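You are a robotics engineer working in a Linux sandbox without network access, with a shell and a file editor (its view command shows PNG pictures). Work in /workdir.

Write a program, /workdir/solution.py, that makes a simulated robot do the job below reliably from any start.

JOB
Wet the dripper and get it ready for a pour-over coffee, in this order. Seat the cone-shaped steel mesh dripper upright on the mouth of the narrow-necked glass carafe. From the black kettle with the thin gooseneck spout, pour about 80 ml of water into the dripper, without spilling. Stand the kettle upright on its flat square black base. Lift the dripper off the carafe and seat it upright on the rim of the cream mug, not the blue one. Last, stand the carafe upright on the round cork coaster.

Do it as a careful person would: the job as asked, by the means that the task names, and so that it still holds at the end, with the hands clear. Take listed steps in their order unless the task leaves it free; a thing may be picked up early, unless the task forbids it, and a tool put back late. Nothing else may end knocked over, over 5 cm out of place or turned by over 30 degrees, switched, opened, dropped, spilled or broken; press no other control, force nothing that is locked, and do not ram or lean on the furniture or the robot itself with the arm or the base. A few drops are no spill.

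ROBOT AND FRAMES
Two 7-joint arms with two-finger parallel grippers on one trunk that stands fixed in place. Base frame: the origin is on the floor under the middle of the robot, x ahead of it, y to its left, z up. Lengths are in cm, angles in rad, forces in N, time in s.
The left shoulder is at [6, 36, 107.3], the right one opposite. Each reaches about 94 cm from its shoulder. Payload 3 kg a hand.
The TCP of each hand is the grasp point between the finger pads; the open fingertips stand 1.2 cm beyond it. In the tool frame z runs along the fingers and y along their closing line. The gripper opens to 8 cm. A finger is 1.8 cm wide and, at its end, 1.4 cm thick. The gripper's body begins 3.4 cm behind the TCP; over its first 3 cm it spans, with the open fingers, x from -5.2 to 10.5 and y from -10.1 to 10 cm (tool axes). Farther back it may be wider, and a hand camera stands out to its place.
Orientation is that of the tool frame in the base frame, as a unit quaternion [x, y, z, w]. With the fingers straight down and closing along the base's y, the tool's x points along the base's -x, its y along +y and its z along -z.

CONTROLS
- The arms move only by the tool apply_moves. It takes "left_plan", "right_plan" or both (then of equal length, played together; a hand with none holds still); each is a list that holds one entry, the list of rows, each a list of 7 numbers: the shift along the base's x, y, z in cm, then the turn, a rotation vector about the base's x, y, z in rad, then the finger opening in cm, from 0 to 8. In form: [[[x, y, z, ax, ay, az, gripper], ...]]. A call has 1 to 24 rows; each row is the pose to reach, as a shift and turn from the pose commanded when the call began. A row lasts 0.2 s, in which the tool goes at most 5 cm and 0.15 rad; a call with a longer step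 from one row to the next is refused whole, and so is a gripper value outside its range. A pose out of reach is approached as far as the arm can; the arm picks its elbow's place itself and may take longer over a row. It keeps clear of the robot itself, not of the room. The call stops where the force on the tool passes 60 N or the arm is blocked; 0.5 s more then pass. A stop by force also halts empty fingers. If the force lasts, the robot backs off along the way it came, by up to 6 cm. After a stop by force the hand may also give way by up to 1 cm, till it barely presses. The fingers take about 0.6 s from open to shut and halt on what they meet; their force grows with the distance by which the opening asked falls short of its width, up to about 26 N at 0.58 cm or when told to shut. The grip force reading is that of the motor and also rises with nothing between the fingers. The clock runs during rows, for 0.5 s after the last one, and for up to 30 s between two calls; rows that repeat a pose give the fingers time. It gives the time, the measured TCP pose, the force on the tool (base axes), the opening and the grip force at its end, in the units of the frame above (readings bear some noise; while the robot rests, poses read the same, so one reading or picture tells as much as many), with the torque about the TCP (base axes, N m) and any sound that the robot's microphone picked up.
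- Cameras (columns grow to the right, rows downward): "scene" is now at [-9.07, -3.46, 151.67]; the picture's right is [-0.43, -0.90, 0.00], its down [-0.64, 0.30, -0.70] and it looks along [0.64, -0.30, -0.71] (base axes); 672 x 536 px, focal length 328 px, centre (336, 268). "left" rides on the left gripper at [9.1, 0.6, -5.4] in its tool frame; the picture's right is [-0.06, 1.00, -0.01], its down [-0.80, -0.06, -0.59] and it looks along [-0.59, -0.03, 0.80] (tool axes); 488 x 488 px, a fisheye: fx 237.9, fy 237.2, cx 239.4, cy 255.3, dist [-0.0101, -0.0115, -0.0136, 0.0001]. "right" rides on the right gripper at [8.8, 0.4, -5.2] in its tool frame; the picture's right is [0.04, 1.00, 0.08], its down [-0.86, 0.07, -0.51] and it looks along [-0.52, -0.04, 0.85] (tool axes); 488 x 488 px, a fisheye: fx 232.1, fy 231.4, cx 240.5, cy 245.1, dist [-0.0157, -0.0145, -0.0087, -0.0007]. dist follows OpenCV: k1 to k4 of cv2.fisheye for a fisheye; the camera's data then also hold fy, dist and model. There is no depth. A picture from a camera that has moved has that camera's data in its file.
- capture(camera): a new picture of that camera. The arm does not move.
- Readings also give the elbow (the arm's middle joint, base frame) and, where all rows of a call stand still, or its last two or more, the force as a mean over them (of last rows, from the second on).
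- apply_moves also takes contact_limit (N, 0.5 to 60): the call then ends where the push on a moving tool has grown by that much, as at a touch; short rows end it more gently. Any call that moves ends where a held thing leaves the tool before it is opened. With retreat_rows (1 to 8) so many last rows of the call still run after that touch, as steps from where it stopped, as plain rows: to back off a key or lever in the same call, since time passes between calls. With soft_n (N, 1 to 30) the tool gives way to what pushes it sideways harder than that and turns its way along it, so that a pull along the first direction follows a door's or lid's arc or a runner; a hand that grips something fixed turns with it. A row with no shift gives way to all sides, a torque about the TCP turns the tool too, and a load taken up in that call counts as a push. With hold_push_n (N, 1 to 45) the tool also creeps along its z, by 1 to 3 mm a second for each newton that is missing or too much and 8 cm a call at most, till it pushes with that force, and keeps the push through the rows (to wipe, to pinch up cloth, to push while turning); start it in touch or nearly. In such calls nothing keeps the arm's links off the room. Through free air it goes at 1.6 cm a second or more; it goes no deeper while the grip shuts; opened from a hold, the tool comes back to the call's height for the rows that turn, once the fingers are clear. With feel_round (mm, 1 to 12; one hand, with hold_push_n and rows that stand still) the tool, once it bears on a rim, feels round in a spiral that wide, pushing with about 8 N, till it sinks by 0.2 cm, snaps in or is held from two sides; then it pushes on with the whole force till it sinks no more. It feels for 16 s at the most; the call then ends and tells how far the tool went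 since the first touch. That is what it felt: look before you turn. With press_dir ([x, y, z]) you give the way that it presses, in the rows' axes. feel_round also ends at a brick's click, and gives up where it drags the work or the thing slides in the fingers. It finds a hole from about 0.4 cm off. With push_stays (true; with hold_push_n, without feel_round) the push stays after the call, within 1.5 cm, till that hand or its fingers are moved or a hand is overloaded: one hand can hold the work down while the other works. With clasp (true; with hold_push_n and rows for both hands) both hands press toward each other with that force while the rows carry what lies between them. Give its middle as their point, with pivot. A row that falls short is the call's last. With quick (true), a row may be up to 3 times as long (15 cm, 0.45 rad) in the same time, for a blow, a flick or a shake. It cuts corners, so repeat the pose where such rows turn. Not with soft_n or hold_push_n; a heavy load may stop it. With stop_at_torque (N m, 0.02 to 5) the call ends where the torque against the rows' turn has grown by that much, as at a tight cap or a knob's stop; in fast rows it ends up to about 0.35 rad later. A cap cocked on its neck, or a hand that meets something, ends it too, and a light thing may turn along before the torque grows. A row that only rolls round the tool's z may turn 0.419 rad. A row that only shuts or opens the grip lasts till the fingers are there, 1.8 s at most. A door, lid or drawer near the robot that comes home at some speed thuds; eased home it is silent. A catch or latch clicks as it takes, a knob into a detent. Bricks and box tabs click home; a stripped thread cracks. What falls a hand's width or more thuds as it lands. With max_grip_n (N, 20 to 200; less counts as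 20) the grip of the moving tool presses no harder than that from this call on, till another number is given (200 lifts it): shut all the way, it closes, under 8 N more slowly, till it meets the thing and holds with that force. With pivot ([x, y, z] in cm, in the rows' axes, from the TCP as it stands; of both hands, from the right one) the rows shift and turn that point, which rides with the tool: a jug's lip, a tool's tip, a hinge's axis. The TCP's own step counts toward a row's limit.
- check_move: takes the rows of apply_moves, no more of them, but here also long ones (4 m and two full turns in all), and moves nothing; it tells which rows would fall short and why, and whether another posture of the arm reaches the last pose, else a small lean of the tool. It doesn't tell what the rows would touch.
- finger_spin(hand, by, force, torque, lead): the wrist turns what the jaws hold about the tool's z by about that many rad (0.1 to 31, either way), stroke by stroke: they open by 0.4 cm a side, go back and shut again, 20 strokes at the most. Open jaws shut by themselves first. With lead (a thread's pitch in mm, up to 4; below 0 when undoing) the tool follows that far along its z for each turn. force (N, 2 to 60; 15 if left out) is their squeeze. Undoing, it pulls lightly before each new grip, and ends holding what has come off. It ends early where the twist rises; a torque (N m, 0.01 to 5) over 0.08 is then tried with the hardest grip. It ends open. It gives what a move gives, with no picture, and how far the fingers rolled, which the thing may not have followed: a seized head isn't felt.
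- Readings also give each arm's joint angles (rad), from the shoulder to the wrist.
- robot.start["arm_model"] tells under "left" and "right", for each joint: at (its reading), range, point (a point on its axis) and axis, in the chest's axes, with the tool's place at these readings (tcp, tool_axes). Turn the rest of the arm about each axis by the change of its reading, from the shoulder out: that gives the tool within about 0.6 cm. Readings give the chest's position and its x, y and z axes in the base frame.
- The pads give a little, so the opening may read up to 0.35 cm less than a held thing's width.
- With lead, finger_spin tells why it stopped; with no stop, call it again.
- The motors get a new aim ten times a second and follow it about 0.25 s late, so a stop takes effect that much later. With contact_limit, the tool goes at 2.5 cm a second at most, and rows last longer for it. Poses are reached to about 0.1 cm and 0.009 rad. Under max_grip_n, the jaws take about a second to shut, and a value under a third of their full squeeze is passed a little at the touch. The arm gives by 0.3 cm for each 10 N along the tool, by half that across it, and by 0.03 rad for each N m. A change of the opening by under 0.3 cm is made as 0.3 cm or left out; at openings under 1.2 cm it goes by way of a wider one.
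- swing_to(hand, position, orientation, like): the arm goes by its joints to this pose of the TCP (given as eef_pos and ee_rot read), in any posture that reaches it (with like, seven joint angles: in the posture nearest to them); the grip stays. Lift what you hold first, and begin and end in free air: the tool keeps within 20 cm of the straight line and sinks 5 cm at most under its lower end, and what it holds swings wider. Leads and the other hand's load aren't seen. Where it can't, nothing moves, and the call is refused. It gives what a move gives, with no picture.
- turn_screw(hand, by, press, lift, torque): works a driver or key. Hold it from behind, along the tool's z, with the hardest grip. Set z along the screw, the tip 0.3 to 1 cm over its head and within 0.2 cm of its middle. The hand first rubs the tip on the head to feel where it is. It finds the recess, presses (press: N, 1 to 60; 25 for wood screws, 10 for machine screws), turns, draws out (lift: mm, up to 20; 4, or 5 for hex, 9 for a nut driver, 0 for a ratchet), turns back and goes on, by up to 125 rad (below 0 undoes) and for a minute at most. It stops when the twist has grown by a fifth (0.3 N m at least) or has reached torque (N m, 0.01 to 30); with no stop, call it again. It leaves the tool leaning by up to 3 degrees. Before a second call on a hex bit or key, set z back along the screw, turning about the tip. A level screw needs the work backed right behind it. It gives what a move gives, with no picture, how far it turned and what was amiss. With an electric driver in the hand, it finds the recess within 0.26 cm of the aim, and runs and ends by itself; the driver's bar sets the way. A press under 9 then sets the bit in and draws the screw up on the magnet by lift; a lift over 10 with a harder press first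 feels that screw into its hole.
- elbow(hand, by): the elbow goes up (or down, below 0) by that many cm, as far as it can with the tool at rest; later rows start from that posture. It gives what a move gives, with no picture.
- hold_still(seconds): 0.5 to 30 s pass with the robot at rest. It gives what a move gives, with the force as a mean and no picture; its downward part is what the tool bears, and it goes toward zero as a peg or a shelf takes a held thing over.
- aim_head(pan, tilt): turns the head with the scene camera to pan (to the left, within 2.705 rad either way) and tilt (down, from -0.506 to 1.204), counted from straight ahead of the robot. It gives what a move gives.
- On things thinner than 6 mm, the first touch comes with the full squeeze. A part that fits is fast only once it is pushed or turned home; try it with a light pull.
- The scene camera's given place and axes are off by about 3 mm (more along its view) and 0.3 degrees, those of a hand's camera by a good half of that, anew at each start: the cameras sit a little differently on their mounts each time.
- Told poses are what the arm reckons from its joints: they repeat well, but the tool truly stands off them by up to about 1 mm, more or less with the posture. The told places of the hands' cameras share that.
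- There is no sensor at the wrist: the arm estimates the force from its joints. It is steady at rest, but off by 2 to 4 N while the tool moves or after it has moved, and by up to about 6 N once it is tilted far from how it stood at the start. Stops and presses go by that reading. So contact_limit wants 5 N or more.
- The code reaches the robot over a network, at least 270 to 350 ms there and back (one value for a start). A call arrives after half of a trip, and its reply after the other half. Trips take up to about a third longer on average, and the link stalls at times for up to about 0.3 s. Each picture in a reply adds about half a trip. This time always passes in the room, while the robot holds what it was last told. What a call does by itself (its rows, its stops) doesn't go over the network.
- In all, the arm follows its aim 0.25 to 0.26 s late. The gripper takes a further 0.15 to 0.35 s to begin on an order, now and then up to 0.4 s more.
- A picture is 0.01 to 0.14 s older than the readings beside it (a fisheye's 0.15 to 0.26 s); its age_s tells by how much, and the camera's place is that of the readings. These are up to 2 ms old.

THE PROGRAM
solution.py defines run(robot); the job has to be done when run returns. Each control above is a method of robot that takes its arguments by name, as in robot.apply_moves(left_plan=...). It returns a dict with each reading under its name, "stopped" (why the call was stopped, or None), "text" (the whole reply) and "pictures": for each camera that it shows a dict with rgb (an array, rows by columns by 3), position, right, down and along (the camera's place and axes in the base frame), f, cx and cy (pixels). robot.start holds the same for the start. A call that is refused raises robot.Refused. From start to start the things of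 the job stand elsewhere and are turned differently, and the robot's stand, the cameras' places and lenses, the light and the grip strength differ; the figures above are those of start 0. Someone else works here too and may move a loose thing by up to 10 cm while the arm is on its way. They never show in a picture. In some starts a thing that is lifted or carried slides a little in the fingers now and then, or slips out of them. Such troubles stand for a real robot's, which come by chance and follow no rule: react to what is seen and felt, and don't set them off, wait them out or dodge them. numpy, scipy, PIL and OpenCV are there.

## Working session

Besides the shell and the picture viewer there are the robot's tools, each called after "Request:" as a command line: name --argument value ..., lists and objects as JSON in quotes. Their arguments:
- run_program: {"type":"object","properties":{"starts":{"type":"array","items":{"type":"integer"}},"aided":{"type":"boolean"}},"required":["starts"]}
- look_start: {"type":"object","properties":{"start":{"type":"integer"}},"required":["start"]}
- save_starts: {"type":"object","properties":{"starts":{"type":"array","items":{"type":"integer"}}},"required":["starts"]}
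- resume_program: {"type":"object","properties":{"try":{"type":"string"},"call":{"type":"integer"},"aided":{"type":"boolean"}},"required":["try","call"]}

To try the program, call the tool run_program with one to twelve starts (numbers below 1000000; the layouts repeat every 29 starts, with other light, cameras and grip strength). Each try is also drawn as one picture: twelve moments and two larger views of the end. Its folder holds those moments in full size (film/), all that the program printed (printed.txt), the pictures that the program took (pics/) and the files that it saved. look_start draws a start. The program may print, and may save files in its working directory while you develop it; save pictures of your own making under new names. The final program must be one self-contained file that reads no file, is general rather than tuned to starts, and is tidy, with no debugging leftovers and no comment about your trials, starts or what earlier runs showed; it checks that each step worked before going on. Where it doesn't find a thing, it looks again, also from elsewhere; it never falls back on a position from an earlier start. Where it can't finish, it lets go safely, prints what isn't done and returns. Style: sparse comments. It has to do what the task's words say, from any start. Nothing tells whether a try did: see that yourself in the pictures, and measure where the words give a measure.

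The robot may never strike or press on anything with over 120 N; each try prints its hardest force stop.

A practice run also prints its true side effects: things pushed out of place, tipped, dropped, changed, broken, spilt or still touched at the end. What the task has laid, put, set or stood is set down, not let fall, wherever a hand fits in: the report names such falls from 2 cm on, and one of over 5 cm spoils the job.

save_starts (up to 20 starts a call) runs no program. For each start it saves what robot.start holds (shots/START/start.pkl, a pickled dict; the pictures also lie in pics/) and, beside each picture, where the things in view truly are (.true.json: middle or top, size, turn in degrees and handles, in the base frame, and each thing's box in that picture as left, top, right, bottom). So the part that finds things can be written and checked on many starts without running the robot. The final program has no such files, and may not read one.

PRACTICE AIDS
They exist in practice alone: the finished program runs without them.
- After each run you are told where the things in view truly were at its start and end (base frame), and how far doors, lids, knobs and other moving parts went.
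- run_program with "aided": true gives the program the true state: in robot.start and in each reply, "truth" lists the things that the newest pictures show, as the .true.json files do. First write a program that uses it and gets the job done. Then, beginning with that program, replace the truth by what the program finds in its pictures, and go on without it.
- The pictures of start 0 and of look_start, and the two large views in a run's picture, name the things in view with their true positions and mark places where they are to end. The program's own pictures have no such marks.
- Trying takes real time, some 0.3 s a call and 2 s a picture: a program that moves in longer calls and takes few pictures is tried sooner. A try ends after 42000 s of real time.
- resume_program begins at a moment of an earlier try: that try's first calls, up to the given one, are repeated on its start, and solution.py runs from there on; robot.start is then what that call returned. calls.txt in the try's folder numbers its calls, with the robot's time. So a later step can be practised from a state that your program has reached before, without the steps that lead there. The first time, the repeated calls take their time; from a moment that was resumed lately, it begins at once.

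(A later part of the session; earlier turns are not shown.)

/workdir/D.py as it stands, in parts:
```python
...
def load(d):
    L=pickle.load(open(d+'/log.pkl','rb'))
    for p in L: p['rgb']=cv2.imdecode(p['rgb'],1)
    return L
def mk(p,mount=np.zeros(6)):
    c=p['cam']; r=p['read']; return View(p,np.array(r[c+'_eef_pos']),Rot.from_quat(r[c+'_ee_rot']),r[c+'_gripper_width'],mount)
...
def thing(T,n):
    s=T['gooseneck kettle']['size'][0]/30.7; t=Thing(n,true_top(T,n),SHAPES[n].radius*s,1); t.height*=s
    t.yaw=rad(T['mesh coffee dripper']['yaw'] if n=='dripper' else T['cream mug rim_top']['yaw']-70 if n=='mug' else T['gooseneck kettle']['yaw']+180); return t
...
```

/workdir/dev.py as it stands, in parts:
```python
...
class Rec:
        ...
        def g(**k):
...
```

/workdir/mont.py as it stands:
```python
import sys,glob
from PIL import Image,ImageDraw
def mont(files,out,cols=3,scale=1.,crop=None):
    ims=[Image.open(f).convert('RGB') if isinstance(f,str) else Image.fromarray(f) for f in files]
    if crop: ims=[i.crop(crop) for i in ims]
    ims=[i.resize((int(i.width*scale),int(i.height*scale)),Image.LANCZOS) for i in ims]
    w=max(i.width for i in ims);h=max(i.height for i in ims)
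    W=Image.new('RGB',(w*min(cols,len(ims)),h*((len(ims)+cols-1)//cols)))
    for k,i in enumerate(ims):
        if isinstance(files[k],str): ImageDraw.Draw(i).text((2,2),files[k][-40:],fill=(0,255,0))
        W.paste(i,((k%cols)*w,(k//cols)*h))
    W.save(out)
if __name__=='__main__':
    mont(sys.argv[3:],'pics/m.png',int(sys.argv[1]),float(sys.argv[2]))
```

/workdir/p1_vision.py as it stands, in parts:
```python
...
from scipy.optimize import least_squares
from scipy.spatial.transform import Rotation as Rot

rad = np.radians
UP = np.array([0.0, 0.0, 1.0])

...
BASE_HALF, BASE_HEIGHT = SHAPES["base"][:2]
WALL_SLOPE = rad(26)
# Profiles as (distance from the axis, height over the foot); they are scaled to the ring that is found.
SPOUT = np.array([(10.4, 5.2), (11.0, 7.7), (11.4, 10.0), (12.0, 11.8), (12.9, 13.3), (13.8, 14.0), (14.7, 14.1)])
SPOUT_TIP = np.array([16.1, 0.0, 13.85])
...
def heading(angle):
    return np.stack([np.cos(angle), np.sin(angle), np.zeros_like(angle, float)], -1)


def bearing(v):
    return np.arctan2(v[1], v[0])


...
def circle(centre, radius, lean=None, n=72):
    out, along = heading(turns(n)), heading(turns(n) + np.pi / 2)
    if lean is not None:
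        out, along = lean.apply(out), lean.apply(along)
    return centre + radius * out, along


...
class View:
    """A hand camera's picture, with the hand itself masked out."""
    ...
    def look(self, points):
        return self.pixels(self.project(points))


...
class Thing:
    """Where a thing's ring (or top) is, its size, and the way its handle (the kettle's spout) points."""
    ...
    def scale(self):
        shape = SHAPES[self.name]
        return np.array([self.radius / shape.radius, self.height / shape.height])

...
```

View /workdir/pics/m.png

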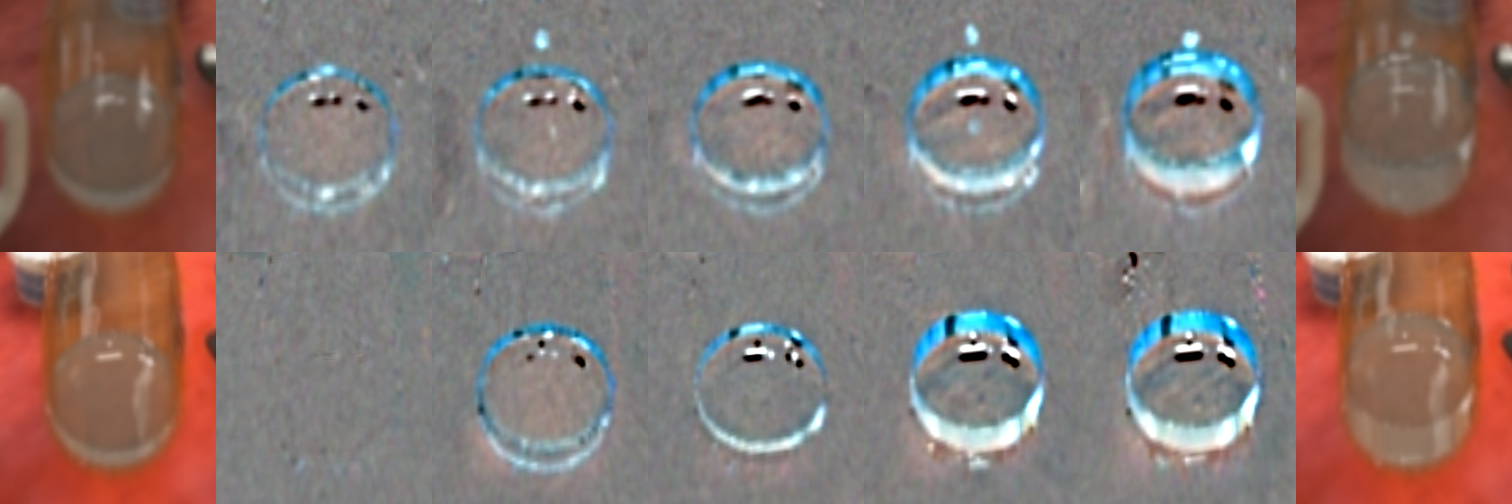

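```bash
cd /workdir && cat >> p1_vision.py <<'E'


# ---------------------------------------------------------------- water

class Gauge:
    """Tells the water that has come into the carafe from the rise of its surface's far edge, which tints the table."""

    def __init__(self, views, carafe, poured):
        radius = WATER_RADIUS * carafe.scale[0]
        self.area, self.poured = np.pi * radius ** 2, poured
        self.heights = np.arange(-0.6, 6.0, 0.04)
        arc = radius * heading(bearing(carafe.top - views[0].eye) + np.linspace(-0.85, 0.85, 31))
        self.points = carafe.foot + arc + self.heights[:, None, None] * UP
        self.beside = np.concatenate([circle(carafe.foot, k * radius)[0] for k in (1.7, 2.1, 2.5)])
        self.light = views[0].look(self.beside)[0]
        self.before = np.mean([self._tint(view) for view in views], 0)
        drop = -ndimage.gaussian_filter1d(self.before.mean(1), 2, order=1)
        drop *= np.exp(-0.5 * ((self.heights - 1.0 - poured / self.area) / 1.5) ** 2)
        edge = self.heights[drop.argmax()]
        near = np.abs(self.heights - edge) < 0.7
        self.start, self.depth, self.blur, _ = least_squares(
            lambda q: (q[1] * self._below(q[0], q[2]) + q[3] - self.before.mean(1))[near], [edge, 0.3, 0.2, 0],
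            bounds=([edge - 0.4, 0.02, 0.08, -9], [edge + 0.4, 9, 0.4, 9])).x

    def _tint(self, view):
        gain = np.median((self.light + 5) / (view.look(self.beside)[0] + 5), 0)
        rgb = view.look(self.points)[0] * gain
        return (rgb[..., 2] + 0.5 * rgb[..., 1] - 1.5 * rgb[..., 0]) / (rgb.mean(-1) + 20)

    def _below(self, level, softness):
        return ndtr((level - self.heights) / softness)

    def read(self, view):
        """The water poured so far, in ml."""
        change = trim_mean(self._tint(view) - self.before, 0.2, axis=1) / self.depth

        def misfit(q):
            band = self._below(self.start + q[0], self.blur) - self._below(self.start, self.blur)
            return np.r_[q[1] * band + q[2] - change, 1.5 * (q[1] - 1)]

        rise = min(np.arange(0, 4.5, 0.1), key=lambda h: np.sum(misfit([h, 1, 0]) ** 2))
        return self.poured + self.area * least_squares(misfit, [rise, 1, 0]).x[0]
E
python - <<'E'
s=open('/workdir/p1_vision.py').read()
s=s.replace("from scipy.spatial.transform import Rotation as Rot\n","from scipy.spatial.transform import Rotation as Rot\nfrom scipy.special import ndtr\nfrom scipy.stats import trim_mean\n")
s=s.replace("WALL_SLOPE = rad(26)\n","WALL_SLOPE = rad(26)\nWATER_RADIUS = 3.85\n")
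open('/workdir/p1_vision.py','w').write(s)
E
cat > t8.py <<'E'
exec(open('D.py').read())
for n in '12':
    L=load('runs/011_start'+n); R=[p for p in L if p['tag']=='ref']; g=Gauge([mk(p) for p in R],thing(R[0]['T'],'carafe'),0); print(g.start,g.depth,g.blur)
    print(' '.join('%.0fs:%.1f°:%.1f'%(p['t'],np.degrees(np.arcsin(-Rot.from_quat(p['read']['right_ee_rot']).apply(UP)@heading(rad(85))))+19,g.read(mk(p))) for p in L if p['tag'][:4] in('ramp','hold','back') and (n=='2' or p['t']<108)))
L=pickle.load(open('runs/008_start0/log.pkl','rb')); f=lambda p:View(p,np.array([41.88,-22.27,93.36]),Rot.from_quat([0.302,0.833,-0.159,0.436]),8)
c=Thing('carafe',[57.2,-35.2,94.85],3.32,1); g=Gauge([f(p) for p in L[12:15]],c,0); print(g.start,g.depth,[round(g.read(f(p))) for p in L[15:28]])
E
python t8.py
```

```text
2.047101932604043 0.45080619250232856 0.2781710468846504
86s:23.0°:-0.4 87s:24.0°:-0.0 89s:24.8°:-0.4 91s:26.2°:14.4 93s:26.9°:20.7 95s:28.1°:30.9 97s:29.1°:47.5 99s:30.0°:68.2 100s:31.0°:81.4 102s:31.9°:101.2 104s:33.2°:117.4 106s:33.5°:129.9
1.729866016493388 0.5083451222679597 0.3051077124656568
87s:22.7°:0.5 88s:24.2°:0.0 90s:24.9°:15.6 93s:24.8°:21.8 95s:24.8°:26.4 97s:24.8°:27.8 99s:24.8°:16.7 101s:24.8°:16.5 104s:24.8°:16.5 106s:24.8°:16.2 109s:25.6°:39.9 111s:25.6°:46.1 114s:25.6°:53.5 116s:25.6°:64.2 118s:25.6°:61.8 120s:25.6°:51.5 122s:25.6°:50.9 126s:25.6°:62.5 128s:25.6°:51.4 130s:25.6°:51.2 132s:25.6°:51.3 135s:25.6°:51.3 137s:25.6°:51.2 139s:25.6°:51.4 143s:18.4°:51.0 146s:18.4°:51.2 149s:18.4°:51.0 152s:18.4°:51.2
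1.4543074850074718 0.17501664378092777 [0, 0, 0, 0, 0, 29, 30, 30, 30, 29, 33, 32, 39]
```

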